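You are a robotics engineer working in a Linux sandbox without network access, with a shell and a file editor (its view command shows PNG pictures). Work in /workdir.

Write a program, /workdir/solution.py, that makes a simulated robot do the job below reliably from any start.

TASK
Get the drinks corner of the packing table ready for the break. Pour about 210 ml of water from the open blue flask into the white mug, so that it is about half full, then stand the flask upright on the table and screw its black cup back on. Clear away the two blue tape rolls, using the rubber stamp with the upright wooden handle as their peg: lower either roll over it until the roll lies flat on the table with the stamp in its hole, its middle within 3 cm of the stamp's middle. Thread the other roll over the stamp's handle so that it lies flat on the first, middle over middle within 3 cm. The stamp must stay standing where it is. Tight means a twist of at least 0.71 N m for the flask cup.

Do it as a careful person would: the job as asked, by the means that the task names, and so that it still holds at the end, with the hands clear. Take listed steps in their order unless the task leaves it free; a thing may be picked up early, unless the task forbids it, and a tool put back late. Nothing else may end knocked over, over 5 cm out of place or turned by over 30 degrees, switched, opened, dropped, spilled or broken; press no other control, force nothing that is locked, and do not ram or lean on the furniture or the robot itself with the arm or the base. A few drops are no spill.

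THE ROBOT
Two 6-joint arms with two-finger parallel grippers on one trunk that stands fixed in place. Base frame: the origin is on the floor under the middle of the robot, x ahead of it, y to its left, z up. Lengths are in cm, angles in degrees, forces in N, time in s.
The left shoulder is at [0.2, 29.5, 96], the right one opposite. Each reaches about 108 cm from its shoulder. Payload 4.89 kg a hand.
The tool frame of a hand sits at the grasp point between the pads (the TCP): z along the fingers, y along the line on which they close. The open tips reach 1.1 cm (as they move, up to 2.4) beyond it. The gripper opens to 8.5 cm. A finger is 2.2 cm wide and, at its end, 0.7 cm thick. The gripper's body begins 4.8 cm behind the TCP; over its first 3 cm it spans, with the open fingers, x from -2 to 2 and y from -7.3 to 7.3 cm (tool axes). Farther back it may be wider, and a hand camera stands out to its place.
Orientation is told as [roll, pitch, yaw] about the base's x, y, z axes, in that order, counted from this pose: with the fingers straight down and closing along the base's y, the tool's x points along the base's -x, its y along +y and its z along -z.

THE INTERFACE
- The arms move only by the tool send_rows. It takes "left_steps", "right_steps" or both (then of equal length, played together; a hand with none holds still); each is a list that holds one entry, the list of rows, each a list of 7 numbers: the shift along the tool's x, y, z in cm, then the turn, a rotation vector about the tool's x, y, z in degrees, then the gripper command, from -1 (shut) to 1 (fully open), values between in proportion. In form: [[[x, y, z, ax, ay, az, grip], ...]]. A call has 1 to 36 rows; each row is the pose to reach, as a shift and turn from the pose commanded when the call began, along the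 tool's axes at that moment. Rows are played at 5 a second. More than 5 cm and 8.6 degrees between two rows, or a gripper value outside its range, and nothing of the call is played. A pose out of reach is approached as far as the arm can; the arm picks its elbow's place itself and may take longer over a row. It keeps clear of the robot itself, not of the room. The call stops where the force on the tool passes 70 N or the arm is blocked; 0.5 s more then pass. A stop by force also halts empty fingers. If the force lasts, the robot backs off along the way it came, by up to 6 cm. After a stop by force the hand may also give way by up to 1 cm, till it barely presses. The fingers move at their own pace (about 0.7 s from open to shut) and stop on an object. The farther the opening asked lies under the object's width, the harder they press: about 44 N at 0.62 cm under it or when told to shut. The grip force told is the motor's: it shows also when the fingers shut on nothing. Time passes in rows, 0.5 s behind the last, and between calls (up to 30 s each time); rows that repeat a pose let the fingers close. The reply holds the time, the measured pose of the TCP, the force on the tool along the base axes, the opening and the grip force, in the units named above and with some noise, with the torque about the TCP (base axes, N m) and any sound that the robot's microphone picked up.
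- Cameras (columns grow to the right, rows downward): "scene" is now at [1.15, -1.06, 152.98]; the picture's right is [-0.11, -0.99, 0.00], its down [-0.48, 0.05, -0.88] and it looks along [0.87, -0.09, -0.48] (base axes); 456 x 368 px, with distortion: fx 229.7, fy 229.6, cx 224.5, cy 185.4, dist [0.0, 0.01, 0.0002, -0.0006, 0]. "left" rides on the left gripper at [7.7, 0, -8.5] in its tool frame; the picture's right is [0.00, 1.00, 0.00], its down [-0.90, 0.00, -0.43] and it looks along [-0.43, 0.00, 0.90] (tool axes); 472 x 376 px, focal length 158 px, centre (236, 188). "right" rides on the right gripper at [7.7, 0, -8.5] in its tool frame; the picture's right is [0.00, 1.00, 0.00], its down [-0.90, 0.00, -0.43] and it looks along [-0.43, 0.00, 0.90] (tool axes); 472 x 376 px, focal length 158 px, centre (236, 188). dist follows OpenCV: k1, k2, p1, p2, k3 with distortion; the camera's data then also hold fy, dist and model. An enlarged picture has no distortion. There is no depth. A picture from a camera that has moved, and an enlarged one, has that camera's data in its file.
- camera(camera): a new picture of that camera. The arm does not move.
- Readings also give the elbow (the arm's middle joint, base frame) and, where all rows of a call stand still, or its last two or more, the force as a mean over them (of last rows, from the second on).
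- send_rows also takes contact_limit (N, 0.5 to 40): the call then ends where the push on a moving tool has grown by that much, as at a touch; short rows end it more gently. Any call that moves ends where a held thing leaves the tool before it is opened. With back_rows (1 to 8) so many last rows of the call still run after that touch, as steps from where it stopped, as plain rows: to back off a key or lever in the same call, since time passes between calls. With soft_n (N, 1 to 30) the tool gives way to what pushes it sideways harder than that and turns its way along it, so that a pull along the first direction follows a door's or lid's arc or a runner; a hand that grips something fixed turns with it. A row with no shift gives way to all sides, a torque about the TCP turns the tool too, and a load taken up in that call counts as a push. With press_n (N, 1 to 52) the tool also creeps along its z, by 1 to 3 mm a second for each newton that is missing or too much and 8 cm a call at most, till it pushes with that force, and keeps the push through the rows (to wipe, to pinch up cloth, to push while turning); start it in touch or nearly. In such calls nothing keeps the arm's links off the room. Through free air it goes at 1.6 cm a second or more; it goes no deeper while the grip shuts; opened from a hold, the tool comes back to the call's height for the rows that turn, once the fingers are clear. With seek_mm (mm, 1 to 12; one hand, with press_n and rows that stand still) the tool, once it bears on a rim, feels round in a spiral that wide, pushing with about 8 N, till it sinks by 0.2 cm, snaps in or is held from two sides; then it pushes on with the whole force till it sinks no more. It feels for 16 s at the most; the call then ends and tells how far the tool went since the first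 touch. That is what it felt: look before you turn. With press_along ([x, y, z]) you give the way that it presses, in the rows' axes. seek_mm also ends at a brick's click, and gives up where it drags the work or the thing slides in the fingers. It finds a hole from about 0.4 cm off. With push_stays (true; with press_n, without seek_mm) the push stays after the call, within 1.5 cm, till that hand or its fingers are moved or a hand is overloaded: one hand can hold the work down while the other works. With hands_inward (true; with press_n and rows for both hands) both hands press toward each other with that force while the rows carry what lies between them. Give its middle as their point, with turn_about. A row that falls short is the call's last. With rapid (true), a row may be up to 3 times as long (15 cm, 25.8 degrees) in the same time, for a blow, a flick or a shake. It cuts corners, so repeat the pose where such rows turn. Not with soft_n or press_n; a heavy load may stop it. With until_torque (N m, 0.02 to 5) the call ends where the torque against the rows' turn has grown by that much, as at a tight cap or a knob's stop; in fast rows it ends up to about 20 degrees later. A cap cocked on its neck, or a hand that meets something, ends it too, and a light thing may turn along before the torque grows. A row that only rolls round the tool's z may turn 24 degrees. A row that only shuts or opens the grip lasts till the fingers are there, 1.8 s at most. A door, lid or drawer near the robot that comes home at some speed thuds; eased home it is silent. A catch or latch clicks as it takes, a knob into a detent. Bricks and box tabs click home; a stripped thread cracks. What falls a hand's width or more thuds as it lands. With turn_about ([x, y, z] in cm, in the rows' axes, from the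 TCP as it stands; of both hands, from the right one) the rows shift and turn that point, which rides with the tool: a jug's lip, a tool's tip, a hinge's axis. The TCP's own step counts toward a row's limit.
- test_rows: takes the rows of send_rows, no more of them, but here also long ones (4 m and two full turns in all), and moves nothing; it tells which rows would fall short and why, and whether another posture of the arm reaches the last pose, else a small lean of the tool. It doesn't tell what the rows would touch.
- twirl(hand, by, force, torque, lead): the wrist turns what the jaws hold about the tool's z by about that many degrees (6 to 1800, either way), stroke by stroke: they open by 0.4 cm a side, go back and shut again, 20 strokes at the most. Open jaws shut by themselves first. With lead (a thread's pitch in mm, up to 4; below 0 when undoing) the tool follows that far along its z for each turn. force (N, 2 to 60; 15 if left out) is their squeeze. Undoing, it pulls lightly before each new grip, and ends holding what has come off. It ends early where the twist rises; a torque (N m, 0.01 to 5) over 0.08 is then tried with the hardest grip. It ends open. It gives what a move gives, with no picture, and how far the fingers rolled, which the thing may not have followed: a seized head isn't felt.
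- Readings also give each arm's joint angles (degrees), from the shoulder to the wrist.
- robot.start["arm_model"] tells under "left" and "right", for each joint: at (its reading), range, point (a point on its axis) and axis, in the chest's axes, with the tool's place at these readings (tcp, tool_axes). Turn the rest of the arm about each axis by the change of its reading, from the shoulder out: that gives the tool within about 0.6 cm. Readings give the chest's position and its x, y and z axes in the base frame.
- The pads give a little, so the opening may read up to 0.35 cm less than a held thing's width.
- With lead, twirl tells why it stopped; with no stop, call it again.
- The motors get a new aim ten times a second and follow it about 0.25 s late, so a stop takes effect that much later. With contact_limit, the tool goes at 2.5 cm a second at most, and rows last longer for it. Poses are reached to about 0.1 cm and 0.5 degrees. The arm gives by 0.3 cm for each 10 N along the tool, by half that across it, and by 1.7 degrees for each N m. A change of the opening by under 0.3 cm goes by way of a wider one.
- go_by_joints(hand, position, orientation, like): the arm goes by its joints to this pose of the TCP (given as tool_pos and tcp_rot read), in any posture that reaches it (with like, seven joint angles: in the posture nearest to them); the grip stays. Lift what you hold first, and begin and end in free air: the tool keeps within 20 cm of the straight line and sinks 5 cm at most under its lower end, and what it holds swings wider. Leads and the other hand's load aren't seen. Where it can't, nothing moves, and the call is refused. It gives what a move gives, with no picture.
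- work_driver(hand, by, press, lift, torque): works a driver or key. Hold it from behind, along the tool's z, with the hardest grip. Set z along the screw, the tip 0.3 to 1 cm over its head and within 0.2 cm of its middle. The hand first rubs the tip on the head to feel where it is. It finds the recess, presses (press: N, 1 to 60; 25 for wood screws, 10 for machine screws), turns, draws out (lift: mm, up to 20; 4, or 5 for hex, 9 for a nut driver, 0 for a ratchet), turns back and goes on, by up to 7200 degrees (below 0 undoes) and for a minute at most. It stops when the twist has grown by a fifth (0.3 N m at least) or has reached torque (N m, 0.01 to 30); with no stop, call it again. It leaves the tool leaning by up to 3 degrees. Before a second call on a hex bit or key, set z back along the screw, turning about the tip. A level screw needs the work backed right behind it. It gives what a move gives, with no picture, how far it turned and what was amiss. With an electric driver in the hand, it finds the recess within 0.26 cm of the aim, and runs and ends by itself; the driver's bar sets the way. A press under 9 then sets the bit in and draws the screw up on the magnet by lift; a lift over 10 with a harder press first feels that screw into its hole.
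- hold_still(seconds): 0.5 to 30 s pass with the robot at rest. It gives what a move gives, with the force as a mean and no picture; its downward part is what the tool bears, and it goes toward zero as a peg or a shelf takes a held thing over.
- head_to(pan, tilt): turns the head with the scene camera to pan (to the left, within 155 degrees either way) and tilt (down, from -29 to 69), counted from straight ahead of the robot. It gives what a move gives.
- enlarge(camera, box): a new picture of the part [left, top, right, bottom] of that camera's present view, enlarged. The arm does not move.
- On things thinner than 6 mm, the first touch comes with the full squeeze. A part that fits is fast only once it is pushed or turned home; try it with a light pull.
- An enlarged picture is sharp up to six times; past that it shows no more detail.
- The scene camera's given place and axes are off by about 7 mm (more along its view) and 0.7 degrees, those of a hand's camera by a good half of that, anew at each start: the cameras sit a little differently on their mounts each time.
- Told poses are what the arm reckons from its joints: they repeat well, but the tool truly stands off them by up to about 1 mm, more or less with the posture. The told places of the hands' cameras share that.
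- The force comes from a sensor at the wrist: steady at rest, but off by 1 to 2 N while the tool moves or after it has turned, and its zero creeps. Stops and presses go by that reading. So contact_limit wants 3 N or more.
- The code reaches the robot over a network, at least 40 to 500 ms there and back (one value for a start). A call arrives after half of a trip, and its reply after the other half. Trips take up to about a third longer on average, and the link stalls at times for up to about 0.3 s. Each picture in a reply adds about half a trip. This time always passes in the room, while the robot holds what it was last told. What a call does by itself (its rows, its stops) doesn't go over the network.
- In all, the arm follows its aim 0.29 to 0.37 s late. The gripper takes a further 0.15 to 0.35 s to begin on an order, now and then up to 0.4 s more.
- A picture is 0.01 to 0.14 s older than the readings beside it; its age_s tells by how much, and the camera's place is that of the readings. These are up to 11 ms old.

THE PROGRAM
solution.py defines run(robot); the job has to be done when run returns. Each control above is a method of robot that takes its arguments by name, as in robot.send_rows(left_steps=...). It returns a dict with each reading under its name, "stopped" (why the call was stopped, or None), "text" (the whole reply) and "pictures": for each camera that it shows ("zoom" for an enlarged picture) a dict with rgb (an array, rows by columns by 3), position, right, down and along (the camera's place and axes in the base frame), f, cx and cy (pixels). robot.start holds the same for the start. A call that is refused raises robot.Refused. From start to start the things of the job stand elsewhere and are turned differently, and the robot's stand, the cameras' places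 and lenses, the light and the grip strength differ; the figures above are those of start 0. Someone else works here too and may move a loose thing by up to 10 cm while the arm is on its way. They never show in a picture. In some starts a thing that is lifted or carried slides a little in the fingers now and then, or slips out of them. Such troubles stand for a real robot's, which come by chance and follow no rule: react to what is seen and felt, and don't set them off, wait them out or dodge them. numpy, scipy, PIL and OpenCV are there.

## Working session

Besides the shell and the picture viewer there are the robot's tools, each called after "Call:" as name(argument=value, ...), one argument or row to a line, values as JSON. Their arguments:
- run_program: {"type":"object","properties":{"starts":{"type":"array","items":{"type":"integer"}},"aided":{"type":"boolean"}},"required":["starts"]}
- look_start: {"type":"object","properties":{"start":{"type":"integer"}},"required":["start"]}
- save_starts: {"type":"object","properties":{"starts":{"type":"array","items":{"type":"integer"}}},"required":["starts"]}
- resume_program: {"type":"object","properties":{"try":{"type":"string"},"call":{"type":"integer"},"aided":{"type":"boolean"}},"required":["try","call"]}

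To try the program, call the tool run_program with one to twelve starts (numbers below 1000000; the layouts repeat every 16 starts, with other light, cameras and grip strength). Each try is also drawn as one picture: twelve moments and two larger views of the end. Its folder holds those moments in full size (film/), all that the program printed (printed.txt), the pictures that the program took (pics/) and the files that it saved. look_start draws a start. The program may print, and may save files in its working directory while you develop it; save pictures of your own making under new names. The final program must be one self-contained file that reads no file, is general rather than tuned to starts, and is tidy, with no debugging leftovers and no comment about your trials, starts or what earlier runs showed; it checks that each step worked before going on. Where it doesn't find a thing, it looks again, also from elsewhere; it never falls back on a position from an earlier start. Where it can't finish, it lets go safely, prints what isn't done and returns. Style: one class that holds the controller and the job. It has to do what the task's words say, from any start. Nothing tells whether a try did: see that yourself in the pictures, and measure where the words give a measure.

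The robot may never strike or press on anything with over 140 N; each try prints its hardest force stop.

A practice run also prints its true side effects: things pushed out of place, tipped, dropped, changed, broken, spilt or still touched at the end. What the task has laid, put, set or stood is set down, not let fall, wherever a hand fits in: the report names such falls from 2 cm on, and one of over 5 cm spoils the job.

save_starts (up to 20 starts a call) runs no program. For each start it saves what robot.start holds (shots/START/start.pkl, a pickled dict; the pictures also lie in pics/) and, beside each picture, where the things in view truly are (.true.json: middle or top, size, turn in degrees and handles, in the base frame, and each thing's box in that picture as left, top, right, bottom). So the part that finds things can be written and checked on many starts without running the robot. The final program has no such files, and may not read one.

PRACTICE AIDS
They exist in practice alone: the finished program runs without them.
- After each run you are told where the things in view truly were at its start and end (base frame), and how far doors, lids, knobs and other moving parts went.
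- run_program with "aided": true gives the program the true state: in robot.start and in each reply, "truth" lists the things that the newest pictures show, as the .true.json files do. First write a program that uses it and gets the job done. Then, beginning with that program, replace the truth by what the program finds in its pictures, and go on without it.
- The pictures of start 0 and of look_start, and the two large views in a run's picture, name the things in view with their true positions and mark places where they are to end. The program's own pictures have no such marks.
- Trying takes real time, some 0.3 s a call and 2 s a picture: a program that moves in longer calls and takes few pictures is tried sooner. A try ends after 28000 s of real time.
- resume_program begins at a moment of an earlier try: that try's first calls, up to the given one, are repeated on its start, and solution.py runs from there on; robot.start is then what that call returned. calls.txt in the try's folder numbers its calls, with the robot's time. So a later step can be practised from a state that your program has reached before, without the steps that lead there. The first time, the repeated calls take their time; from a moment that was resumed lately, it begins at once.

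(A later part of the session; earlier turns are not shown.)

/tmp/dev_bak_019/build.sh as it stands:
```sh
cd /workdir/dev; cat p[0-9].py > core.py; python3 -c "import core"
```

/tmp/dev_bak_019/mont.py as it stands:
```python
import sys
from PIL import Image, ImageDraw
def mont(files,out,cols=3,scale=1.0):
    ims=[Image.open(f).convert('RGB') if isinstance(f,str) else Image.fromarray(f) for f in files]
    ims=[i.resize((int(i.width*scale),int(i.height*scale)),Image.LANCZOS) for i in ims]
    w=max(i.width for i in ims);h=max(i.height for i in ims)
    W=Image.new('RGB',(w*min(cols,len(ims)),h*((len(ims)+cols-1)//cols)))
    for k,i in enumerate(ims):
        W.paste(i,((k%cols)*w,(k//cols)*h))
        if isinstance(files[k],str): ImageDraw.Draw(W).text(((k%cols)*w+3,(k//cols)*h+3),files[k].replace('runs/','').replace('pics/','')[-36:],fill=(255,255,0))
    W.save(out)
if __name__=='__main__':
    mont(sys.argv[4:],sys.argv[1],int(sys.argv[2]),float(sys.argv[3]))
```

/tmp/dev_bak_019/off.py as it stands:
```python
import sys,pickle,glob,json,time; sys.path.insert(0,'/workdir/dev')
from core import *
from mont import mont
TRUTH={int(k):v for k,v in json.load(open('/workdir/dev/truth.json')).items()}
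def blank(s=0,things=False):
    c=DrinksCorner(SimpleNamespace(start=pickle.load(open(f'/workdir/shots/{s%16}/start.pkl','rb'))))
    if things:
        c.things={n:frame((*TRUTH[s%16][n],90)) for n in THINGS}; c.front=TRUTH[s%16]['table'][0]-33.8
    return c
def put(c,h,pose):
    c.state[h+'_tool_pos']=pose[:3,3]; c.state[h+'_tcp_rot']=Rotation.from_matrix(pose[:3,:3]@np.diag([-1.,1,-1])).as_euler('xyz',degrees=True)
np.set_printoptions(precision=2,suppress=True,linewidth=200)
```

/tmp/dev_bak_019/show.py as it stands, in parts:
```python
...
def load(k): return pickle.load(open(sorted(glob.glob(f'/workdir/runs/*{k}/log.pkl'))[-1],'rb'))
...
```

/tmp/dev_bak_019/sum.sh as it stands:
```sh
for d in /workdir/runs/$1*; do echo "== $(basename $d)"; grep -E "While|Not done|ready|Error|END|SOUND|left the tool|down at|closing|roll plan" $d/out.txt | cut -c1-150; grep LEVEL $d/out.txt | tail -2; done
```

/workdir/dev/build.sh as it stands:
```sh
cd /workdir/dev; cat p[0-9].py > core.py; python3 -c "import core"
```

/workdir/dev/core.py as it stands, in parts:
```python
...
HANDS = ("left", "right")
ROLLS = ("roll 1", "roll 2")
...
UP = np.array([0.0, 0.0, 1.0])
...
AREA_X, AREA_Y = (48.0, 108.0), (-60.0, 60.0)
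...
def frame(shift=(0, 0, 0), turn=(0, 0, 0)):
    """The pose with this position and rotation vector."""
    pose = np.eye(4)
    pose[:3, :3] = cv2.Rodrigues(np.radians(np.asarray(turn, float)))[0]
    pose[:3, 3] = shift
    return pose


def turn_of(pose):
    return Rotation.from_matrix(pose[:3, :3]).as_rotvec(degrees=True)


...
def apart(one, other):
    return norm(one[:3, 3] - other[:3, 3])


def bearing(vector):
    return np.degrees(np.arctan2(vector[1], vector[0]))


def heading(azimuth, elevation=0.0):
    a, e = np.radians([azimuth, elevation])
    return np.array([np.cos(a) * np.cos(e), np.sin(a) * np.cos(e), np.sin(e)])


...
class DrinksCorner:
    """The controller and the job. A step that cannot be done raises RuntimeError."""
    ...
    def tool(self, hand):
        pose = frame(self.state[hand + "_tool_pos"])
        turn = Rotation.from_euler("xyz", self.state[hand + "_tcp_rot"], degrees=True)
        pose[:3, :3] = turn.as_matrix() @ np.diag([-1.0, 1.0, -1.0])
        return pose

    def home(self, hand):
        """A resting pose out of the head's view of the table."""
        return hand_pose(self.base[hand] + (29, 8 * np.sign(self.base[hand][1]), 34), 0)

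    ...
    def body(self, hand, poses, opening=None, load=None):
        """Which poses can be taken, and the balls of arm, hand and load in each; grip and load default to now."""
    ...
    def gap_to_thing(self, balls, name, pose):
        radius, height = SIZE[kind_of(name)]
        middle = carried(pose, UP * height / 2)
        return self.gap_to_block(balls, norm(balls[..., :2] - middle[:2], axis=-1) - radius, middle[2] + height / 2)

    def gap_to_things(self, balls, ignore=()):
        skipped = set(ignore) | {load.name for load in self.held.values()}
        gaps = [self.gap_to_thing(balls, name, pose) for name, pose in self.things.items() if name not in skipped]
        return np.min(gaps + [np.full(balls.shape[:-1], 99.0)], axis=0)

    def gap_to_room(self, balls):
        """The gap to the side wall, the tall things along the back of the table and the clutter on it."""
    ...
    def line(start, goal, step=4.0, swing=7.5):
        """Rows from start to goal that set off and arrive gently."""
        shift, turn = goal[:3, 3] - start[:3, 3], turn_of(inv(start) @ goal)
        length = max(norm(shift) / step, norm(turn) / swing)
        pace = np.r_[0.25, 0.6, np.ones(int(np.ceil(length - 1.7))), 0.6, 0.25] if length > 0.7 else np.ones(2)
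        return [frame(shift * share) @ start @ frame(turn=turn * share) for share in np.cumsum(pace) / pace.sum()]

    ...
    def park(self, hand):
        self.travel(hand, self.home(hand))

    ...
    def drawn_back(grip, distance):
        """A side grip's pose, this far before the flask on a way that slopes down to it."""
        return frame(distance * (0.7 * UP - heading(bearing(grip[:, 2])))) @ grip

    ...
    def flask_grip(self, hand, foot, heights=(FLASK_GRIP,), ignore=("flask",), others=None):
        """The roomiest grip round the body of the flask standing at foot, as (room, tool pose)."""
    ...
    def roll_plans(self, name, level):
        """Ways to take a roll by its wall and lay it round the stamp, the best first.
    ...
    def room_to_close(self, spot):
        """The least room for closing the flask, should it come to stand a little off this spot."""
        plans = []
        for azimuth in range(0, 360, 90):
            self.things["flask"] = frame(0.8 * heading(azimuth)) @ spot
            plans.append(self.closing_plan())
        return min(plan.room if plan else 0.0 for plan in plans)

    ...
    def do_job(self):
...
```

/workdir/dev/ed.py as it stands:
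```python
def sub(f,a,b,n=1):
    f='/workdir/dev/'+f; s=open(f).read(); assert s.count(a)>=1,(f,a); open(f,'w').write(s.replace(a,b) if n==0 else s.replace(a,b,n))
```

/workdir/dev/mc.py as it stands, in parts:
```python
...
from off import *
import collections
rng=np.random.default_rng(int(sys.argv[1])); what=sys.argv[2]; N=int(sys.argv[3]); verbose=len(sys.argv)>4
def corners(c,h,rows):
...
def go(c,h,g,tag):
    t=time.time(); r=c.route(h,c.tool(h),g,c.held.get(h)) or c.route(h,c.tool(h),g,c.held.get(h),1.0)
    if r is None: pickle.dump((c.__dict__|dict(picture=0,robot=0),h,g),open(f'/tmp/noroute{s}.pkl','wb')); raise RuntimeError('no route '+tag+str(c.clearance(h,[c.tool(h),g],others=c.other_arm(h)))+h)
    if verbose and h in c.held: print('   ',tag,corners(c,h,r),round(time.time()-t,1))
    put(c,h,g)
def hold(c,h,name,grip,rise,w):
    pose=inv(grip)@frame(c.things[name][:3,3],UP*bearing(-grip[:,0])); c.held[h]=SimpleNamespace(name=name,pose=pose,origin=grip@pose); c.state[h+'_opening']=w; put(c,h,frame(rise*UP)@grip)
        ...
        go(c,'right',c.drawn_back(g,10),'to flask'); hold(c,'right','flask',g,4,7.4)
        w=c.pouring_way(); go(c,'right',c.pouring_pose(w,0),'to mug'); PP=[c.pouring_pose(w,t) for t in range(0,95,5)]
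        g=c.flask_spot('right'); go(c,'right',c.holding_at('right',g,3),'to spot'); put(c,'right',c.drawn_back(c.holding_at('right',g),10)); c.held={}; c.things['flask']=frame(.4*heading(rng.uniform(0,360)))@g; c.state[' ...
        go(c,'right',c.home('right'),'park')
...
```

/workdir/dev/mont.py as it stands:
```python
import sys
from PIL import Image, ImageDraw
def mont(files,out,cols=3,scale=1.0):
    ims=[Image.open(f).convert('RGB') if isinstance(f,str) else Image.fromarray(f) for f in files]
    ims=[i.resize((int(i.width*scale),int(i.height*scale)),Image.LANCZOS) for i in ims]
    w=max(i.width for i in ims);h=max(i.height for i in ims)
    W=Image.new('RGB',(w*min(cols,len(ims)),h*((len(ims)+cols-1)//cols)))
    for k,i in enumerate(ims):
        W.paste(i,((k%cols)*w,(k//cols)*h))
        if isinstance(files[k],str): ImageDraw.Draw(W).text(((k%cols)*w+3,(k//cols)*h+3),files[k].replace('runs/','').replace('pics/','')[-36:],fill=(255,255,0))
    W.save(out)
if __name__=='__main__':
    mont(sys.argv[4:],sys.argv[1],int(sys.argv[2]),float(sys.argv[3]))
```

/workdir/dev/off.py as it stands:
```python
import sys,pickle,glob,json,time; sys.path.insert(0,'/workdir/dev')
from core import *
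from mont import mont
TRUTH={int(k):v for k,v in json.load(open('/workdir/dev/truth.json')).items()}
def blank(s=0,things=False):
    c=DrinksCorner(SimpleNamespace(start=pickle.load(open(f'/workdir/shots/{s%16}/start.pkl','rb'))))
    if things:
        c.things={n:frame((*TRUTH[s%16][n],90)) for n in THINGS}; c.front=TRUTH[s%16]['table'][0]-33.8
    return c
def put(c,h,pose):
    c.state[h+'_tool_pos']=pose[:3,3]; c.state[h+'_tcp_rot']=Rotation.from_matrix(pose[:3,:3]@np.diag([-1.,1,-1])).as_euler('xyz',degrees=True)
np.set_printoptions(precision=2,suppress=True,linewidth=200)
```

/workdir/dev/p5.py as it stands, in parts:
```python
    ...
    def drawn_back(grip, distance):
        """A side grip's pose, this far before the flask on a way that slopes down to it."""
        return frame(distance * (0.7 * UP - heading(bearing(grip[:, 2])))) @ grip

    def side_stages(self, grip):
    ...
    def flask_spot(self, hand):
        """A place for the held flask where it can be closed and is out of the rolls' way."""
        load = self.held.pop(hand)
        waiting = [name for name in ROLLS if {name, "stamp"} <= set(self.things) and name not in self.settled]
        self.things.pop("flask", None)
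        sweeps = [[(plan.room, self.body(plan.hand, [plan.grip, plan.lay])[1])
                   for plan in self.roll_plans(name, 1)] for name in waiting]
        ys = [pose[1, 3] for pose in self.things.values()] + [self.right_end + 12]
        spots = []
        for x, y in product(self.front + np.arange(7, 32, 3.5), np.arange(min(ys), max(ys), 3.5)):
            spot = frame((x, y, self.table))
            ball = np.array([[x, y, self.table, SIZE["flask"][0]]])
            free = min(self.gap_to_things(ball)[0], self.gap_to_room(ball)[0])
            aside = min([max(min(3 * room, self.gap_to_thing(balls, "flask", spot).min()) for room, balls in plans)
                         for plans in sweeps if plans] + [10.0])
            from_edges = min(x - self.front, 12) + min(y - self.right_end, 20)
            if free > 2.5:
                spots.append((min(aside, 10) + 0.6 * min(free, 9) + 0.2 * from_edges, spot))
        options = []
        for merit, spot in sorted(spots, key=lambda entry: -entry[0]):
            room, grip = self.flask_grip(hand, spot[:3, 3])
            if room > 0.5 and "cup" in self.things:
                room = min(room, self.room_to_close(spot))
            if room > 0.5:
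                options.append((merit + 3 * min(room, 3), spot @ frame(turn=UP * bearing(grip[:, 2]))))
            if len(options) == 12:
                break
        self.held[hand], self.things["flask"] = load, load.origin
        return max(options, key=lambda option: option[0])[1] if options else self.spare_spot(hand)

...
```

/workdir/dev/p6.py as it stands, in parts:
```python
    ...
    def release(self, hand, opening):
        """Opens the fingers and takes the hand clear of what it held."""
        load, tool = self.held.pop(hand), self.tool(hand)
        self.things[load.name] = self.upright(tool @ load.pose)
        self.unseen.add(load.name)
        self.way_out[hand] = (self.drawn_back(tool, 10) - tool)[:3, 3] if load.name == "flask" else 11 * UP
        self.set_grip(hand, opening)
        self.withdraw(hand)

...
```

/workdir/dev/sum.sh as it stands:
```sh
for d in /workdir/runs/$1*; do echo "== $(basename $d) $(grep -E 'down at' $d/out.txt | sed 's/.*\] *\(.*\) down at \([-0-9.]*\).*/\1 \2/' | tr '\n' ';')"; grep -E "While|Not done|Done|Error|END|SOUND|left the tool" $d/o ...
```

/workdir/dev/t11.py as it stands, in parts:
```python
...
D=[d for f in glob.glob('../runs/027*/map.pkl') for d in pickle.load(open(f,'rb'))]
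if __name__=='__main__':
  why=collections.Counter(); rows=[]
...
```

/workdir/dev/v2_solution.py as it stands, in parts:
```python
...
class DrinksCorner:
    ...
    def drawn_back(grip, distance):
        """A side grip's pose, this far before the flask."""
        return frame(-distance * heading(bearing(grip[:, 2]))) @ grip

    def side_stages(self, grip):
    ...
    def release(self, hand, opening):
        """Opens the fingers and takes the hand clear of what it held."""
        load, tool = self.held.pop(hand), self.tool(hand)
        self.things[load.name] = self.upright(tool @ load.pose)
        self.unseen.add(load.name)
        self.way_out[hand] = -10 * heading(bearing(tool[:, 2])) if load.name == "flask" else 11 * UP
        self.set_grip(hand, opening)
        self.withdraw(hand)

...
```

```bash
cd /workdir/dev; cat > t13.py <<'E'
from off import *
def scene(s):
    c=blank(s,True); f=c.front; c.unseen=set()
    for h in HANDS: put(c,h,c.home(h))
    c.picture=lambda cam: SimpleNamespace(camera='scene',told=frame((1.5,0,152.5)))
    X,Y=np.meshgrid(np.arange(*AREA_X),np.arange(*AREA_Y),indexing='ij'); ty=TRUTH[s]['table'][1]; c.right_end=ty-94.5
    c.clutter=ndimage.distance_transform_edt(~((X>f+3)&(X<f+33)&(Y>ty-3.5)))-.5
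    return c
if __name__=='__main__':
  for s in map(int,sys.argv[1:]):
    c=scene(s); del c.things['flask']
    if s==4: c.things['mug']=frame((71,-28,90))
    sweeps=[[(p.room,c.body(p.hand,[p.grip,p.lay])[1]) for p in c.roll_plans(n,1)] for n in ROLLS]
    print(s,{n:p[:2,3].round().astype(int).tolist() for n,p in c.things.items()},'aside/grip/close')
    xs=c.front+np.arange(7,32,3.5); print('     ',*[f'{x:11.0f}' for x in xs])
    for y in np.arange(c.right_end+8.5,25,3.5):
        row=[]
        for x in xs:
            spot=frame((x,y,90)); c.things.pop('flask',None); ball=np.array([[x,y,90,3.8]])
            if min(c.gap_to_things(ball)[0],c.gap_to_room(ball)[0])<2.5: row.append('          -'); continue
            aside=min([max(min(3*r,c.gap_to_thing(b,'flask',spot).min()) for r,b in P) for P in sweeps]+[10])
            g=max(c.flask_grip('right',spot[:3,3])[0],-9); row.append(f'{aside:3.0f}/{g:3.0f}/{c.room_to_close(spot):3.1f}')
        print(f'{y:5.0f}',*row)
E
python3 t13.py 14 5 4
```

```text
14 {'cup': [63, 10], 'mug': [62, -30], 'stamp': [82, 33], 'roll 1': [84, 11], 'roll 2': [83, -7]} aside/grip/close
               61          64          68          72          75          78          82          86
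  -43           -           -   3/  3/1.5   3/  4/0.0   3/  3/0.0   3/  4/0.0   3/  5/0.0   3/  4/0.0
  -40           -           -           -           -   3/  3/0.0   3/  4/0.0   3/  3/0.0   3/  2/0.0
  -36           -           -           -           -   3/  3/1.3   3/  4/0.0   3/  4/0.0   3/  3/0.0
  -32           -           -           -           -           -   3/  2/0.0   3/  2/0.0   3/  2/0.0
  -29           -           -           -           -           -   3/  2/0.0   3/  3/0.0   3/  3/0.0
  -26           -           -           -           -   3/  0/2.9   3/  2/0.0   3/  2/0.0   3/  2/0.0
  -22           -           -           -           -   2/  2/3.5   3/  2/0.0   3/  4/0.0   3/  4/0.0
  -18           -           -           -  -0/  3/3.2  -1/  3/0.0  -1/  5/0.0           -           -
  -15   3/  4/0.0   2/  3/0.0  -1/  4/1.1  -3/  3/3.4           -           -           -           -
  -12   2/  5/0.0   1/  5/0.0  -2/  4/0.0  -5/  3/1.5           -           -           -           -
   -8  -1/  8/0.0  -2/  7/0.0  -4/  5/0.0           -           -           -           -           -
   -4  -4/  8/3.4  -6/  6/0.0  -7/  3/0.0           -           -           -           -           -
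   -1  -7/  6/2.2  -9/  5/2.1  -6/  4/0.0  -4/  5/0.0           -           -           -           -
    2           -           -           -  -2/  5/0.0  -4/  4/0.0           -           -           -
    6           -           -           -           -           -           -           -           -
   10           -           -           -           -           -           -           -           -
   13           -           -           -           -           -           -           -           -
   16           -           -           -  -4/  5/1.9           -           -           -           -
   20  -8/  5/0.0  -4/  4/0.0  -3/  5/2.3  -1/  4/3.4  -3/  4/3.5           -           -           -
   24  -8/  5/0.0  -5/  5/0.0  -3/  5/1.8  -3/  4/3.5  -5/  4/3.5  -5/  5/0.0  -4/  4/0.0  -0/  4/0.0
5 {'cup': [63, 15], 'mug': [60, -29], 'stamp': [61, 36], 'roll 1': [84, 16], 'roll 2': [84, 0]} aside/grip/close
               61          64          68          72          75          78          82          86
  -38           -           -           -   9/  3/1.0   9/  3/1.4   9/  4/0.0   9/  3/0.0   9/  2/0.0
  -34           -           -           -           -   9/  3/3.0   9/  5/0.0   9/  4/0.0   9/  4/0.0
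  -31           -           -           -           -   9/  3/3.0   9/  3/0.0   9/  2/0.0   9/  2/0.0
  -28           -           -           -           -   9/  2/3.2   9/  3/0.0   9/  3/0.0   9/  3/0.0
  -24           -           -           -           -   9/  2/3.5   9/  3/0.0   9/  3/0.0   9/  3/0.0
  -20           -           -           -   8/  2/3.1   8/  3/3.5   8/  4/0.0   8/  4/0.0   9/  4/0.0
  -17           -           -   8/  3/3.0   8/  2/3.4   8/  3/0.0   8/  4/0.0   8/  4/0.0   8/  4/0.0
  -14   9/  4/0.8   6/  4/2.3   5/  4/3.4   7/  2/3.4   6/  4/0.0   6/  4/0.0   6/  4/0.0   7/  4/0.0
  -10   6/  5/0.0   4/  5/0.0   2/  4/0.6   3/  5/0.0   2/  4/0.0           -           -           -
   -6   6/  8/0.0   4/  5/0.0   4/  3/0.0   3/  4/0.0           -           -           -           -
   -3   9/  6/3.4   8/  4/0.0   6/  4/0.0   3/  5/0.0           -           -           -           -
    0   9/  5/3.4   9/  4/3.5   7/  5/0.0   4/  4/0.0           -           -           -           -
    4   8/  5/2.2   8/  5/2.1   6/  3/3.1   5/  5/0.0           -           -           -           -
    8           -           -           -   2/  4/0.0           -           -           -           -
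   11           -           -           -           -           -           -           -           -
   14           -           -           -           -           -           -           -           -
   18           -           -           -           -           -           -           -           -
   22           -           -           -  -2/  5/1.9           -           -           -           -
4 {'cup': [68, 10], 'mug': [71, -28], 'stamp': [75, 19], 'roll 1': [88, 12], 'roll 2': [93, -6]} aside/grip/close
               66          70          73          76          80          84          87          90
  -43  10/  4/3.5  10/  4/1.1  10/  4/0.0  10/  4/0.0  10/  4/0.0  10/  5/0.0  10/  5/0.0  10/  4/0.0
  -40           -           -           -           -  10/  3/0.0  10/  4/0.0  10/  5/0.0  10/  5/0.0
  -36           -           -           -           -           -  10/  3/0.0  10/  3/0.0  10/  3/0.0
  -32           -           -           -           -           -           -  10/  3/0.0  10/  4/0.0
  -29           -           -           -           -           -           -  10/  3/0.0  10/  3/0.0
  -26           -           -           -           -           -           -  10/  2/0.0  10/  3/0.0
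  -22           -           -           -           -           -   8/  2/0.0   8/  2/0.0   9/  4/0.0
  -18           -           -           -           -           -   5/  3/0.0   5/  4/0.0   7/  3/0.0
  -15   3/  3/0.0           -           -   0/  3/0.0   0/  4/0.0   2/  3/0.0           -           -
  -12  -0/  5/0.0  -2/  4/0.0  -3/  4/0.0  -3/  3/0.0  -2/  4/0.0           -           -           -
   -8  -1/  7/0.0  -4/  6/0.0  -5/  6/0.0  -2/  6/0.0  -3/  3/0.0           -           -           -
   -4  -3/  8/0.0  -6/  7/0.0  -5/  7/0.0  -4/  5/0.0  -2/  4/0.0           -           -           -
   -1  -6/  6/0.0  -6/  5/0.0  -5/  5/0.0  -3/  4/0.0  -2/  5/0.0           -           -           -
    2           -           -           -  -3/  3/0.0  -0/  4/0.0           -           -           -
    6           -           -           -           -           -           -           -           -
   10           -           -           -           -           -           -           -           -
   13           -           -           -           -           -           -           -           -
   16           -           -           -           -           -           -           -           -
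   20  -3/  4/0.0           -           -           -           -           -           -           -
   24  -1/  4/0.0           -           -           -           -           -           -           -
```

```bash
cd /workdir/dev; sed -i 's/distance \* (0.7 \* UP - heading/distance * (0.0 * UP - heading/' core.py; python3 t13.py 14 5 | grep -E "^ *(-[1-4][0-9]|[0-9]+ \{)" | cut -c1-80; sh build.sh
```

```text
14 {'cup': [63, 10], 'mug': [62, -30], 'stamp': [82, 33], 'roll 1': [84, 11], 'r
  -43           -           -   3/  3/1.5   3/  4/0.0   3/  4/0.0   3/  4/0.0   
  -40           -           -           -           -   3/  3/0.0   3/  3/0.0   
  -36           -           -           -           -   3/  2/1.3   3/  3/0.0   
  -32           -           -           -           -           -   3/  2/0.0   
  -29           -           -           -           -           -   3/  2/0.0   
  -26           -           -           -           -   3/  0/3.0   3/  2/0.0   
  -22           -           -           -           -   2/  2/3.1   3/  2/0.0   
  -18           -           -           -  -0/  3/3.2  -1/  3/0.0  -1/  3/0.0   
  -15   3/  4/0.0   2/  3/0.0  -1/  4/1.1  -3/  3/3.4           -           -   
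  -12   2/  4/0.0   1/  4/0.0  -2/  4/0.0  -5/  4/1.5           -           -   
5 {'cup': [63, 15], 'mug': [60, -29], 'stamp': [61, 36], 'roll 1': [84, 16], 'ro
  -38           -           -           -   9/  3/1.0   9/  4/1.4   9/  3/0.0   
  -34           -           -           -           -   9/  2/2.9   9/  3/0.0   
  -31           -           -           -           -   9/  2/3.0   9/  3/0.0   
  -28           -           -           -           -   9/  2/3.0   9/  3/0.0   
  -24           -           -           -           -   9/  2/3.2   9/  3/0.0   
  -20           -           -           -   8/  2/3.2   8/  3/3.5   8/  3/0.0   
  -17           -           -   8/  3/3.0   8/  2/3.4   8/  3/0.0   8/  4/0.0   
  -14   9/  4/0.8   6/  4/2.3   5/  4/3.4   7/  2/3.4   6/  3/0.0   6/  5/0.0   
  -10   6/  4/0.0   4/  4/0.0   2/  4/0.6   3/  5/0.0   2/  4/0.0           -   
```

```bash
cd /workdir/dev; python3 - <<'E'
from ed import sub
sub('p5.py','''        """A side grip's pose, this far before the flask on a way that slopes down to it."""
        return frame(distance * (0.7 * UP - heading(bearing(grip[:, 2])))) @ grip
''','''        """A side grip's pose, this far before the flask."""
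        return frame(-distance * heading(bearing(grip[:, 2]))) @ grip
''')
sub('p6.py','''        self.way_out[hand] = (self.drawn_back(tool, 10) - tool)[:3, 3] if load.name == "flask" else 11 * UP
''','''        self.way_out[hand] = -10 * heading(bearing(tool[:, 2])) if load.name == "flask" else 11 * UP
''')
sub('p5.py','spots.append((min(aside, 10) + 0.6','spots.append((min(aside, 10) + 3 * min(aside, 2) + 0.6')
sub('p5.py','[self.right_end + 12]','[self.right_end + 10]')
sub('mc.py',"c.right_end=ty-94.5\n","c.right_end=ty-94.5+rng.uniform(-3.5,2.5); c.front+=rng.uniform(-2.8,1.2); c.unseen=set()\n")
sub('mc.py',"g=c.flask_spot('right'); go(","g=c.flask_spot('right'); print(s,g[:2,3].round().astype(int).tolist(),round(bearing(g[:,0])),end=' ',flush=True); go(")
sub('mc.py',"    put(c,h,g)\ndef hold","    put(c,h,g); ROUTES.append((s,tag,h,r))\ndef hold")
sub('mc.py',"import collections\n","import collections,atexit\nROUTES=[]; atexit.register(lambda: pickle.dump(ROUTES,open(f'/tmp/routes_{sys.argv[1]}_{sys.argv[2]}.pkl','wb')))\n")
sub('mc.py',"for t in range(0,95,5)]","for t in range(0,101,5)]; ROUTES.append((s,'pour','right',ROUTES[-1][3]+PP))")
E
sh build.sh; (timeout 570 python3 mc.py 3 none 3 > /tmp/a.txt 2>&1 &  timeout 570 python3 mc.py 4 none 3 > /tmp/b.txt 2>&1; wait); cat /tmp/a.txt /tmp/b.txt
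```

```text
0 [66, -15] 24 0 [66, -16] 24 0 [66, -16] 23 1 [63, -20] 21 1 [61, -21] 9 1 [59, -25] -7 2 [68, -25] 15 2 [64, -27] 15 2 [66, -27] 14 3 [69, -21] 19 3 [69, -23] 17 3 [70, -23] 16 4 [66, -40] 2 4 [67, -40] 2 4 [70, -41] 1 5 [65, 0] 23 5 [77, 32] 82 5 [64, -1] 23 6 [66, -29] 12 6 [68, -29] 12 6 [68, -30] 11 7 [62, -26] 4 7 [62, -24] 18 7 [61, -25] 5 8 [66, -24] 16 8 [64, -27] 15 8 [67, -24] 16 9 [71, -22] -19 9 [68, -22] 18 9 [72, -24] -21 10 [67, -42] 0 10 [68, -42] 0 10 [66, -43] -1 11 [60, -28] -10 11 [60, -7] 33 11 [59, -29] -11 12 [60, -25] -7 12 [60, -25] -7 12 [62, -21] 20 13 [60, -39] -21 13 [62, -39] 27 13 [61, -40] -22 14 [77, -32] 44 14 [77, -31] 45 14 [76, -24] -34 15 [65, -32] 10 15 [67, -33] 8 15 [67, -20] 20 none {'shifted': 1} of 48
0 [67, -13] 25 0 [64, -15] 25 0 [66, -14] 25 1 [62, -21] 21 1 [61, -21] 20 1 [62, -22] 20 2 [66, -24] 16 2 [66, -27] 14 2 [65, -26] 15 3 [70, -23] 16 3 [68, -22] 18 3 [70, -22] 17 4 [66, -42] 0 4 [66, -40] 2 4 [65, -40] 2 5 [73, -14] -26 5 [77, 32] 82 5 [62, -1] 36 6 [66, -29] 12 6 [69, -26] 15 6 [69, -29] 12 7 [66, -23] -7 7 [60, -25] -6 7 [66, -23] -7 8 [66, -24] 17 8 [63, -26] 16 8 [66, -26] 15 9 [70, -24] 4 9 [68, -22] 6 9 [76, -24] -33 10 [67, -43] -1 10 [68, -42] 0 10 [68, -43] -1 11 [59, -8] 33 11 [59, -7] 33 11 [60, -5] 35 12 [63, -19] 22 12 [62, -22] 20 12 [64, -19] 21 13 [64, -43] -13 13 [64, -43] -13 13 [65, -43] -1 14 [78, -35] 30 14 [76, -23] -33 14 [74, -23] -20 15 [65, -30] 12 15 [65, -34] 8 15 [66, -22] 19 none {} of 48
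```

```bash
cd /workdir/dev; python3 - <<'E'
from ed import sub
sub('p5.py','''            if free > 2.5:
                spots.append((min(aside, 10) + 3 * min(aside, 2) + 0.6 * min(free, 9) + 0.2 * from_edges, spot))
''','''            merit = min(aside, 10) + 3 * min(aside, 2) + 0.6 * min(free, 9) + 0.2 * from_edges
            if free > 2.5:
                spots.append((merit - 0.06 * apart(spot, self.tool(hand)), spot))
''')
E
sh build.sh; (timeout 570 python3 mc.py 3 none 3 > /tmp/a.txt 2>&1 &  timeout 570 python3 mc.py 5 none 3 > /tmp/b.txt 2>&1; wait); cat /tmp/a.txt /tmp/b.txt
```

```text
0 [66, -15] 24 0 [66, -16] 24 0 [62, -23] 19 1 [63, -20] 21 1 [61, -21] 9 1 [59, -25] -7 2 [64, -28] 13 2 [64, -30] 11 2 [66, -27] 14 3 [69, -21] 19 3 [69, -23] 17 3 [70, -23] 16 4 [66, -40] 2 4 [67, -40] 2 4 [66, -41] 1 5 [62, -4] 34 5 [77, -35] 30 5 [64, -1] 23 6 [66, -29] 12 6 [71, -26] 14 6 [72, -26] 13 7 [62, -26] 4 7 [59, -27] -9 7 [61, -25] 5 8 [66, -24] 16 8 [64, -27] 15 8 [67, -24] 16 9 [67, -22] 6 9 [65, -22] 7 9 [68, -24] -8 10 [67, -42] 0 10 [68, -42] 0 10 [66, -43] -1 11 [60, -28] -10 11 [60, -7] 33 11 [59, -29] -11 12 [60, -32] -14 12 [60, -32] -14 12 [62, -21] 20 13 [60, -39] -21 13 [62, -39] 27 13 [61, -40] -22 14 [77, -32] 44 14 [77, -31] 45 14 [76, -24] -34 15 [65, -32] 10 15 [67, -33] 8 15 [67, -31] 11 none {'shifted': 1} of 48
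0 [65, -14] 25 0 [62, -28] 2 0 [62, -27] 3 1 [61, -22] 21 1 [62, -21] 20 1 [60, -26] -7 2 [67, -25] 16 2 [67, -24] 17 2 [67, -25] 16 3 [69, -24] 16 3 [69, -21] 18 3 [70, -23] 17 4 [64, -40] 2 4 [65, -41] 1 4 [64, -40] 2 5 [64, -2] 35 5 [62, -1] 36 5 [77, -35] 30 6 [72, -26] 14 6 [72, -26] 14 6 [67, -29] 12 7 [59, -25] -6 7 [60, -25] -7 7 [60, -49] -31 8 [66, -27] 14 8 [67, -27] 14 8 [64, -28] 14 9 [70, -22] -19 9 [76, -25] -34 9 [76, -22] -32 10 [69, -43] -1 10 [66, -45] -2 10 [66, -45] -3 11 [62, -32] -2 11 [60, -32] -13 11 [60, -5] 34 12 [59, -29] -11 12 [62, -20] 21 12 [62, -22] 20 13 [64, -42] -12 13 [60, -40] -22 13 [64, -43] -13 14 [75, -35] 30 14 [76, -24] -34 14 [77, -26] -35 15 [68, -33] 8 15 [67, -32] 9 15 [65, -30] 11 none {} of 48
```

```bash
cd /workdir/dev; python3 - <<'E'
import pickle
R=pickle.load(open('/tmp/routes_3_none.pkl','rb'))
for i,r in enumerate(R):
    if r[1]=='to flask2': print([(x[0],x[1],x[2],x[3][-1][:3,3].round().tolist()) for x in R[i-12:i+4]])
print(len(R))
E
cat > ../solution.py <<'E'
import sys,pickle,re,collections; sys.path.insert(0,'/workdir/dev')
from core import *
def run(robot):
    c=DrinksCorner(robot); n=collections.Counter(); out=[]
    for h in HANDS: c.park(h)
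    def test(h,P,tag):
        P=[P[int(i)] for i in np.unique(np.linspace(0,len(P)-1,36).round())]
        try: r=robot.test_rows(**{h+'_steps':[[np.r_[s[:3,3],turn_of(s),1].tolist() for s in inv(c.tool(h))@np.array(P)]]})
        except robot.Refused as e: n['refused']+=1; return
        n[r['text'][:21]]+=1
        if 'short' in r['text']: out.append((h,tag,P,r['text']))
    for s,tag,h,r in pickle.load(open('/tmp/routes_5_none.pkl','rb')): test(h,c.line(c.tool(h),r[0],12,25)+r,(s,tag))
    print(n); [print(o[0],o[1],o[3][:150]) for o in out[:25]]
    pickle.dump(out,open('map.pkl','wb'))
E
```

```text
[(11, 'to mug', 'right', [72.0, -37.0, 112.0]), (11, 'pour', 'right', [72.0, -36.0, 106.0]), (11, 'to spot', 'right', [59.0, -29.0, 104.0]), (11, 'park', 'right', [35.0, -50.0, 130.0]), (11, 'to cup', 'right', [63.0, 5.0, 104.0]), (11, 'cup over', 'right', [59.0, -30.0, 123.0]), (11, 'holder', 'left', [52.0, -23.0, 102.0]), (11, 'park2', 'left', [35.0, 50.0, 130.0]), (11, 'park2', 'right', [35.0, -50.0, 130.0]), (11, 'to roll', 'left', [83.0, 9.0, 102.0]), (11, 'roll over', 'left', [70.0, 22.0, 105.0]), (11, 'park3', 'left', [35.0, 50.0, 130.0]), (11, 'to flask2', 'right', [49.0, -28.0, 102.0]), (11, 'to spot2', 'right', [77.0, -1.0, 104.0]), (11, 'park', 'right', [35.0, -50.0, 130.0]), (11, 'to roll', 'right', [85.0, -33.0, 102.0])]
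771
```

Call:
run_program(
  starts=[21],
  aided=true,
)

```text
start 21: the program ran to its end; ended at 45 s after 770 calls; force stops 0; side effects: none; picture: runs/028_start21/film.png
truly, at the start (base frame, cm): vacuum flask middle [67.9, 0.3, 102.6], turned -177.0 degrees; enamel mug middle [59.7, -27.2, 94.0], turned 102.0 degrees; packing table top top [87.8, 48.0, 90.0], turned -90.0 degrees; masking tape middle [84.5, 15.7, 91.2], turned 14.0 degrees; masking tape middle [83.5, -0.3, 91.2], turned 176.0 degrees; flask cup middle [63.0, 15.0, 93.3], turned 180.0 degrees; rubber stamp middle [60.8, 36.1, 93.9], turned 180.0 degrees
truly, at the end (base frame, cm): vacuum flask middle [67.9, 0.3, 102.6], turned -177.0 degrees; enamel mug middle [59.7, -27.2, 94.0], turned 102.0 degrees; packing table top top [87.8, 48.0, 90.0], turned -90.0 degrees; masking tape middle [84.5, 15.7, 91.2], turned 14.0 degrees; masking tape middle [83.5, -0.3, 91.2], turned 176.0 degrees
Counter({'every row is in reach': 768})
```

```bash
cd /workdir; cat > solution.py <<'E'
import sys; sys.path.insert(0,'/workdir/dev')
from dbg import *
def body(c):
    def first(hand):
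        del c.flask_spot
        p=np.array([72,20,c.table]) if c.things['mug'][0,3]<66 else np.array([66,-36.,c.table])
        return frame(p,UP*bearing(c.flask_grip(hand,p)[1][:,2]))
    c.snapshot=lambda:0
    c.flask_spot=first; c.do_job()
def run(robot): go(robot,body)
E
```

```text
(no output)
```

Call:
run_program(
  starts=[30,27],
  aided=true,
)

```text
start 30: the program ran to its end; ended at 202 s after 192 calls; force stops 0; side effects: flask is still touched; picture: runs/029_start30/film.png
truly, at the start (base frame, cm): vacuum flask middle [67.7, -2.4, 102.6], turned 28.0 degrees; enamel mug middle [63.4, -29.8, 94.0], turned 4.0 degrees; packing table top top [87.8, 43.0, 90.0], turned -90.0 degrees; masking tape middle [84.5, 11.4, 91.2], turned -8.0 degrees; masking tape middle [82.6, -7.2, 91.2], turned -28.0 degrees
truly, at the end (base frame, cm): vacuum flask middle [61.9, -45.5, 112.7], turned 4.0 degrees; enamel mug middle [63.4, -29.8, 94.0], turned 4.0 degrees; packing table top top [87.8, 43.0, 90.0], turned -90.0 degrees; masking tape middle [84.5, 11.4, 91.2], turned -8.0 degrees; masking tape middle [82.6, -7.2, 91.2], turned -28.0 degrees; desk fan vanes middle [102.8, -34.1, 116.5], turned to 0.0 degrees (shut 0.0, open 180.0); desk fan speed dial middle [100.1, -33.4, 94.7], turned to 0.0 degrees (shut 0.0, open 120.0)
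truly, parts that move: sandal strap turns from 0 (shut) to 125 (open) degrees: -0 at the start, -0 to -0 on the way, -0 at the end; sandal strap turns from 0 (shut) to 125 (open) degrees: -0 at the start, -0 to -0 on the way, -0 at the end; desk fan vanes turns from 0 (shut) to 180 (open) degrees: 0 at the start, 0 to 0 on the way, 0 at the end; desk fan speed dial turns from 0 (shut) to 120 (open) degrees: 0 at the start, 0 to 0 on the way, 0 at the end; sandal strap turns from 0 (shut) to 125 (open) degrees: -0 at the start, -0 to -0 on the way, -0 at the end

start 27: the program ran to its end; ended at 168 s after 181 calls; force stops 0; side effects: flask is still touched; picture: runs/029_start27/film.png
truly, at the start (base frame, cm): vacuum flask middle [75.9, -5.2, 102.6], turned -52.0 degrees; enamel mug middle [70.2, -21.0, 94.0], turned -177.0 degrees; packing table top top [87.8, 38.0, 90.0], turned -90.0 degrees; masking tape middle [85.1, 13.5, 91.2], turned -180.0 degrees; masking tape middle [84.2, -29.0, 91.2], turned 96.0 degrees; flask cup middle [63.0, 5.0, 93.3], turned 180.0 degrees
truly, at the end (base frame, cm): vacuum flask middle [72.0, -36.3, 112.3], turned -53.0 degrees; enamel mug middle [70.2, -21.0, 94.0], turned -177.0 degrees; packing table top top [87.8, 38.0, 90.0], turned -90.0 degrees; masking tape middle [85.1, 13.5, 91.2], turned -180.0 degrees; masking tape middle [84.2, -29.0, 91.2], turned 96.0 degrees; desk fan vanes middle [102.8, -39.1, 116.5], turned to 0.0 degrees (shut 0.0, open 180.0); desk fan speed dial middle [100.1, -38.4, 94.7], turned to 0.0 degrees (shut 0.0, open 120.0); desk fan middle [106.9, -40.2, 109.9], turned -105.0 degrees
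truly, parts that move: sandal strap turns from 0 (shut) to 125 (open) degrees: -0 at the start, -0 to -0 on the way, -0 at the end; sandal strap turns from 0 (shut) to 125 (open) degrees: -0 at the start, -0 to -0 on the way, -0 at the end; sandal strap turns from 0 (shut) to 125 (open) degrees: -0 at the start, -0 to -0 on the way, -0 at the end; desk fan vanes turns from 0 (shut) to 180 (open) degrees: 0 at the start, 0 to 0 on the way, 0 at the end; desk fan speed dial turns from 0 (shut) to 120 (open) degrees: 0 at the start, 0 to 0 on the way, 0 at the end
```

```bash
cd /workdir; tail -22 runs/029_start30/out.txt
```

```text
    c.flask_spot=first; c.do_job()
                        ~~~~~~~~^^
  File "/workdir/dev/core.py", line 1248, in do_job
    if not any(self.succeeds(what, self.rest, self.clear_hands, step) for _ in range(ATTEMPTS)):
           ~~~^^^^^^^^^^^^^^^^^^^^^^^^^^^^^^^^^^^^^^^^^^^^^^^^^^^^^^^^^^^^^^^^^^^^^^^^^^^^^^^^^
  File "/workdir/dev/core.py", line 1248, in <genexpr>
    if not any(self.succeeds(what, self.rest, self.clear_hands, step) for _ in range(ATTEMPTS)):
               ~~~~~~~~~~~~~^^^^^^^^^^^^^^^^^^^^^^^^^^^^^^^^^^^^^^^^^
  File "/workdir/dev/core.py", line 1228, in succeeds
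    action()
    ~~~~~~^^
  File "/workdir/dev/dbg.py", line 84, in g
    try: return f(s,*a,**k)
                ~^^^^^^^^^^
  File "/workdir/dev/core.py", line 1127, in pour
    self.water = self.water_in_mug(mug.view, mug.pose) or self.water
                 ~~~~~~~~~~~~~~~~~^^^^^^^^^^^^^^^^^^^^
  File "/workdir/dev/dbg.py", line 65, in water_in_mug
    w=super().water_in_mug(view,mug); s.say('LEVEL',round(lean_of(s.tool('right')@s.held['right'].pose),1),w and round(w),'before',round(s.water),'Fz',s.state['right_mean force'][2]); return w
                                                                                                                                                       ~~~~~~~^^^^^^^^^^^^^^^^^^^^
KeyError: 'right_mean force'
[192 201s] END cpu 11
```

```bash
cd /workdir; sed -i "s/'Fz',s.state\['right_mean force'\]\[2\])/'Fz',s.state['right_force'][2])/" dev/dbg.py
```

```text
(no output)
```

Call:
run_program(
  starts=[30,27],
  aided=true,
)

```text
start 30: the program ran to its end; ended at 583 s after 425 calls; force stops 0; side effects: none; picture: runs/030_start30/film.png
truly, at the start (base frame, cm): vacuum flask middle [67.7, -2.4, 102.6], turned 28.0 degrees; enamel mug middle [63.4, -29.8, 94.0], turned 4.0 degrees; packing table top top [87.8, 43.0, 90.0], turned -90.0 degrees; masking tape middle [84.5, 11.4, 91.2], turned -8.0 degrees; masking tape middle [82.6, -7.2, 91.2], turned -28.0 degrees
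truly, at the end (base frame, cm): vacuum flask middle [68.0, -9.5, 102.6], turned -24.0 degrees; enamel mug middle [63.4, -29.8, 94.0], turned 4.0 degrees; packing table top top [87.8, 43.0, 90.0], turned -90.0 degrees; masking tape middle [81.4, 32.9, 91.2], turned -16.0 degrees; masking tape middle [81.5, 32.9, 93.7], turned 17.0 degrees
truly, parts that move: sandal strap turns from 0 (shut) to 125 (open) degrees: -0 at the start, -0 to -0 on the way, -0 at the end; sandal strap turns from 0 (shut) to 125 (open) degrees: -0 at the start, -0 to -0 on the way, -0 at the end; spray bottle trigger turns from 0 (shut) to 20 (open) degrees: -0 at the start, -0 to -0 on the way, -0 at the end; desk fan vanes turns from 0 (shut) to 180 (open) degrees: 0 at the start, 0 to 0 on the way, 0 at the end; desk fan speed dial turns from 0 (shut) to 120 (open) degrees: 0 at the start, 0 to 0 on the way, 0 at the end; sandal strap turns from 0 (shut) to 125 (open) degrees: -0 at the start, -0 to -0 on the way, -0 at the end

start 27: the program ran to its end; ended at 452 s after 369 calls; force stops 0; side effects: none; picture: runs/030_start27/film.png
truly, at the start (base frame, cm): vacuum flask middle [75.9, -5.2, 102.6], turned -52.0 degrees; enamel mug middle [70.2, -21.0, 94.0], turned -177.0 degrees; packing table top top [87.8, 38.0, 90.0], turned -90.0 degrees; masking tape middle [85.1, 13.5, 91.2], turned -180.0 degrees; masking tape middle [84.2, -29.0, 91.2], turned 96.0 degrees; flask cup middle [63.0, 5.0, 93.3], turned 180.0 degrees
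truly, at the end (base frame, cm): vacuum flask middle [66.0, -35.9, 102.6], turned -68.0 degrees; enamel mug middle [70.2, -21.0, 94.0], turned -177.0 degrees; packing table top top [87.8, 38.0, 90.0], turned -90.0 degrees; masking tape middle [70.6, 26.5, 91.2], turned 177.0 degrees; masking tape middle [70.7, 26.6, 93.7], turned 22.0 degrees; flask cup middle [66.0, -35.9, 113.2], turned 139.0 degrees
truly, parts that move: sandal strap turns from 0 (shut) to 125 (open) degrees: -0 at the start, -0 to -0 on the way, -0 at the end; sandal strap turns from 0 (shut) to 125 (open) degrees: -0 at the start, -0 to -0 on the way, -0 at the end; spray bottle trigger turns from 0 (shut) to 20 (open) degrees: -0 at the start, -0 to -0 on the way, -0 at the end; sandal strap turns from 0 (shut) to 125 (open) degrees: -0 at the start, -0 to -0 on the way, -0 at the end; desk fan vanes turns from 0 (shut) to 180 (open) degrees: 0 at the start, 0 to 0 on the way, 0 at the end; desk fan speed dial turns from 0 (shut) to 120 (open) degrees: 0 at the start, 0 to 0 on the way, 0 at the end
```

```bash
cd /workdir; sh dev/sum.sh 030; grep -c take_flask runs/030*/out.txt; grep "roll plan" runs/030*/out.txt
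```

```text
== 030_start27 flask 0.32;cup 0.46;roll 1 0.16;roll 2 0.17;
Done: about 210 ml are in the mug, the cup is on the flask with 1.01 N m, and both rolls lie round the stamp.
[369 452s] END cpu 20
== 030_start30 flask 0.07;cup 5.38;roll 2 -0.03;flask 0.09;roll 1 -0.05;
While trying to lay the first roll round the stamp: the roll is no longer where it was.
Done: about 217 ml are in the mug, the cup is on the flask with 1.08 N m, and both rolls lie round the stamp.
[425 583s] END cpu 35
runs/030_start27/out.txt:1
runs/030_start30/out.txt:2
runs/030_start27/out.txt:[305 353s]   roll plan ('roll 1', 'right', 3.6)
runs/030_start27/out.txt:[340 400s]   roll plan ('roll 2', 'right', 0.7)
runs/030_start30/out.txt:[306 402s]   roll plan ('roll 2', 'left', 1.3)
runs/030_start30/out.txt:[325 429s]   roll plan ('roll 2', 'left', 1.3)
runs/030_start30/out.txt:[360 487s]   roll plan None
runs/030_start30/out.txt:[397 538s]   roll plan ('roll 1', 'left', 3.3)
```

```bash
cd /workdir; sed -n '/> close_flask/,/> screw_down/p' runs/030_start30/out.txt | cut -c1-230; grep -h "cup down at" runs/02[01]*/out.txt | awk '{print $6}' | tr '\n' ' '; grep -h "> seat_cup" runs/0*/out.txt | awk '{print $5}' | sort | uniq -c
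```

```text
[217 239s] > close_flask
[217 239s]  > find flask cup
[217 239s]   > review
[219 239s]    confirm flask scene [71.99 19.63 90.3 ] lean 0.0 yaw -5 sup 0.85 err [-0.21 -0.07  0.35]
[220 239s]    confirm cup scene [62.96  9.97 90.29] lean 0.0 yaw 0 sup 1.00 
[221 239s]    confirm mug scene [ 61.73 -29.84  90.3 ] lean 0.0 yaw 0 sup 1.00 err [-1.67 -0.04  0.3 ]
[222 239s]    confirm stamp scene [81.59 32.92 90.3 ] lean 0.0 yaw 1 sup 0.88 
[223 239s]    confirm roll 1 scene [84.45 11.25 90.3 ] lean 0.0 yaw -0 sup 0.97 err [-0.05 -0.15  0.35]
[224 239s]    confirm roll 2 scene [82.46 -7.27 90.3 ] lean 0.0 yaw -0 sup 1.00 err [-0.14 -0.07  0.35]
[224 239s]   > travel left [ 35.    50.   129.98] lean 180.0
[224 239s]   > travel right [ 35.   -50.   129.98] lean 180.0
[224 239s]  > take left cup  8.5
[224 239s]   > reach_for left cup  8.5
[224 239s]    > travel left [ 62.94   9.99 104.1 ] lean 180.0
[227 246s]    confirm cup left [62.98  9.97 90.31] lean 0.0 yaw 0 sup 0.99 err [-0.02 -0.03  0.31]
[230 249s]    confirm cup left [62.98  9.97 90.31] lean 0.0 yaw 0 sup 0.99 err [-0.02 -0.03  0.31]
[235 257s]   in hand cup left [62.97  9.95 94.81] lean 0.4 yaw 1 sup 0.84 err [-0.02 -0.03  0.31] TRUE slid [ 0.   0.1 -0.3] tilt 0 vs 0 open 7.19 rel [-0.   0.1 -0. ] [ 0. -0.  0.]
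[235 257s]  > travel left [ 72.03  19.81 123.  ] lean 180.0
[236 263s]  > reach_for right flask  8.5
[236 263s]   > travel right [ 64.73  12.97 101.8 ] lean 118.0
[239 268s]   confirm flask right [71.93 19.62 90.3 ] lean 0.0 yaw -5 sup 0.80 err [-0.27 -0.08  0.35]
[242 271s]   confirm flask right [71.92 19.66 90.3 ] lean 0.0 yaw -5 sup 0.77 err [-0.28 -0.04  0.35]
[245 274s]   confirm flask right [71.88 19.61 90.3 ] lean 0.0 yaw -5 sup 0.77 err [-0.32 -0.09  0.35]
[248 276s]   confirm flask right [71.87 19.59 90.3 ] lean 0.0 yaw -5 sup 0.84 err [-0.33 -0.11  0.35]
[251 279s]   confirm flask right [71.89 19.61 90.3 ] lean 0.0 yaw -5 sup 0.79 err [-0.31 -0.09  0.35]
[253 283s]  > seat_cup left
[255 283s]   in hand cup left [ 71.98  19.86 118.22] lean 0.2 yaw -18 sup 0.78 err [ 0.08 -0.06  0.32] TRUE slid [-0.   0.1 -0.3] tilt 1 vs 0 open 7.19 rel [0.  0.1 0. ] [ 0. -0.  0.]
   [257] send_rows STOP stopped in row 9 (left hand): the force on the tool changed by as much as was asked; the c 7.19 7.35
   [258] send_rows STOP stopped in row 4 (left hand): the force on the tool changed by as much as was asked; the c 7.19 7.35
[258 289s]   cup down at 5.38 [0.0, 0.3, 1.0] [ 71.92  19.59 120.38]
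   [259] send_rows STOP stopped in row 4 (left hand): it sank and bears again, or is held from two sides; the comm 7.19 7.35
[261 302s]  > screw_down left right
0.42 0.45 0.42 0.46 0.39 5.49 0.4 0.38 5.45 0.44 5.39 5.37 5.48 0.46 0.4 0.39 0.44 0.35 0.81 0.42 5.48 0.46 0.43 0.42       1 left
     25 right
```

```bash
cd /workdir; sh dev/build.sh && cp dev/core.py solution.py && cp dev/core.py dev/v3_solution.py; md5sum solution.py; awk 'length>120' solution.py | wc -l
```

```text
f521ea566dc49da2d620f908d7ef26bf  solution.py
0
```

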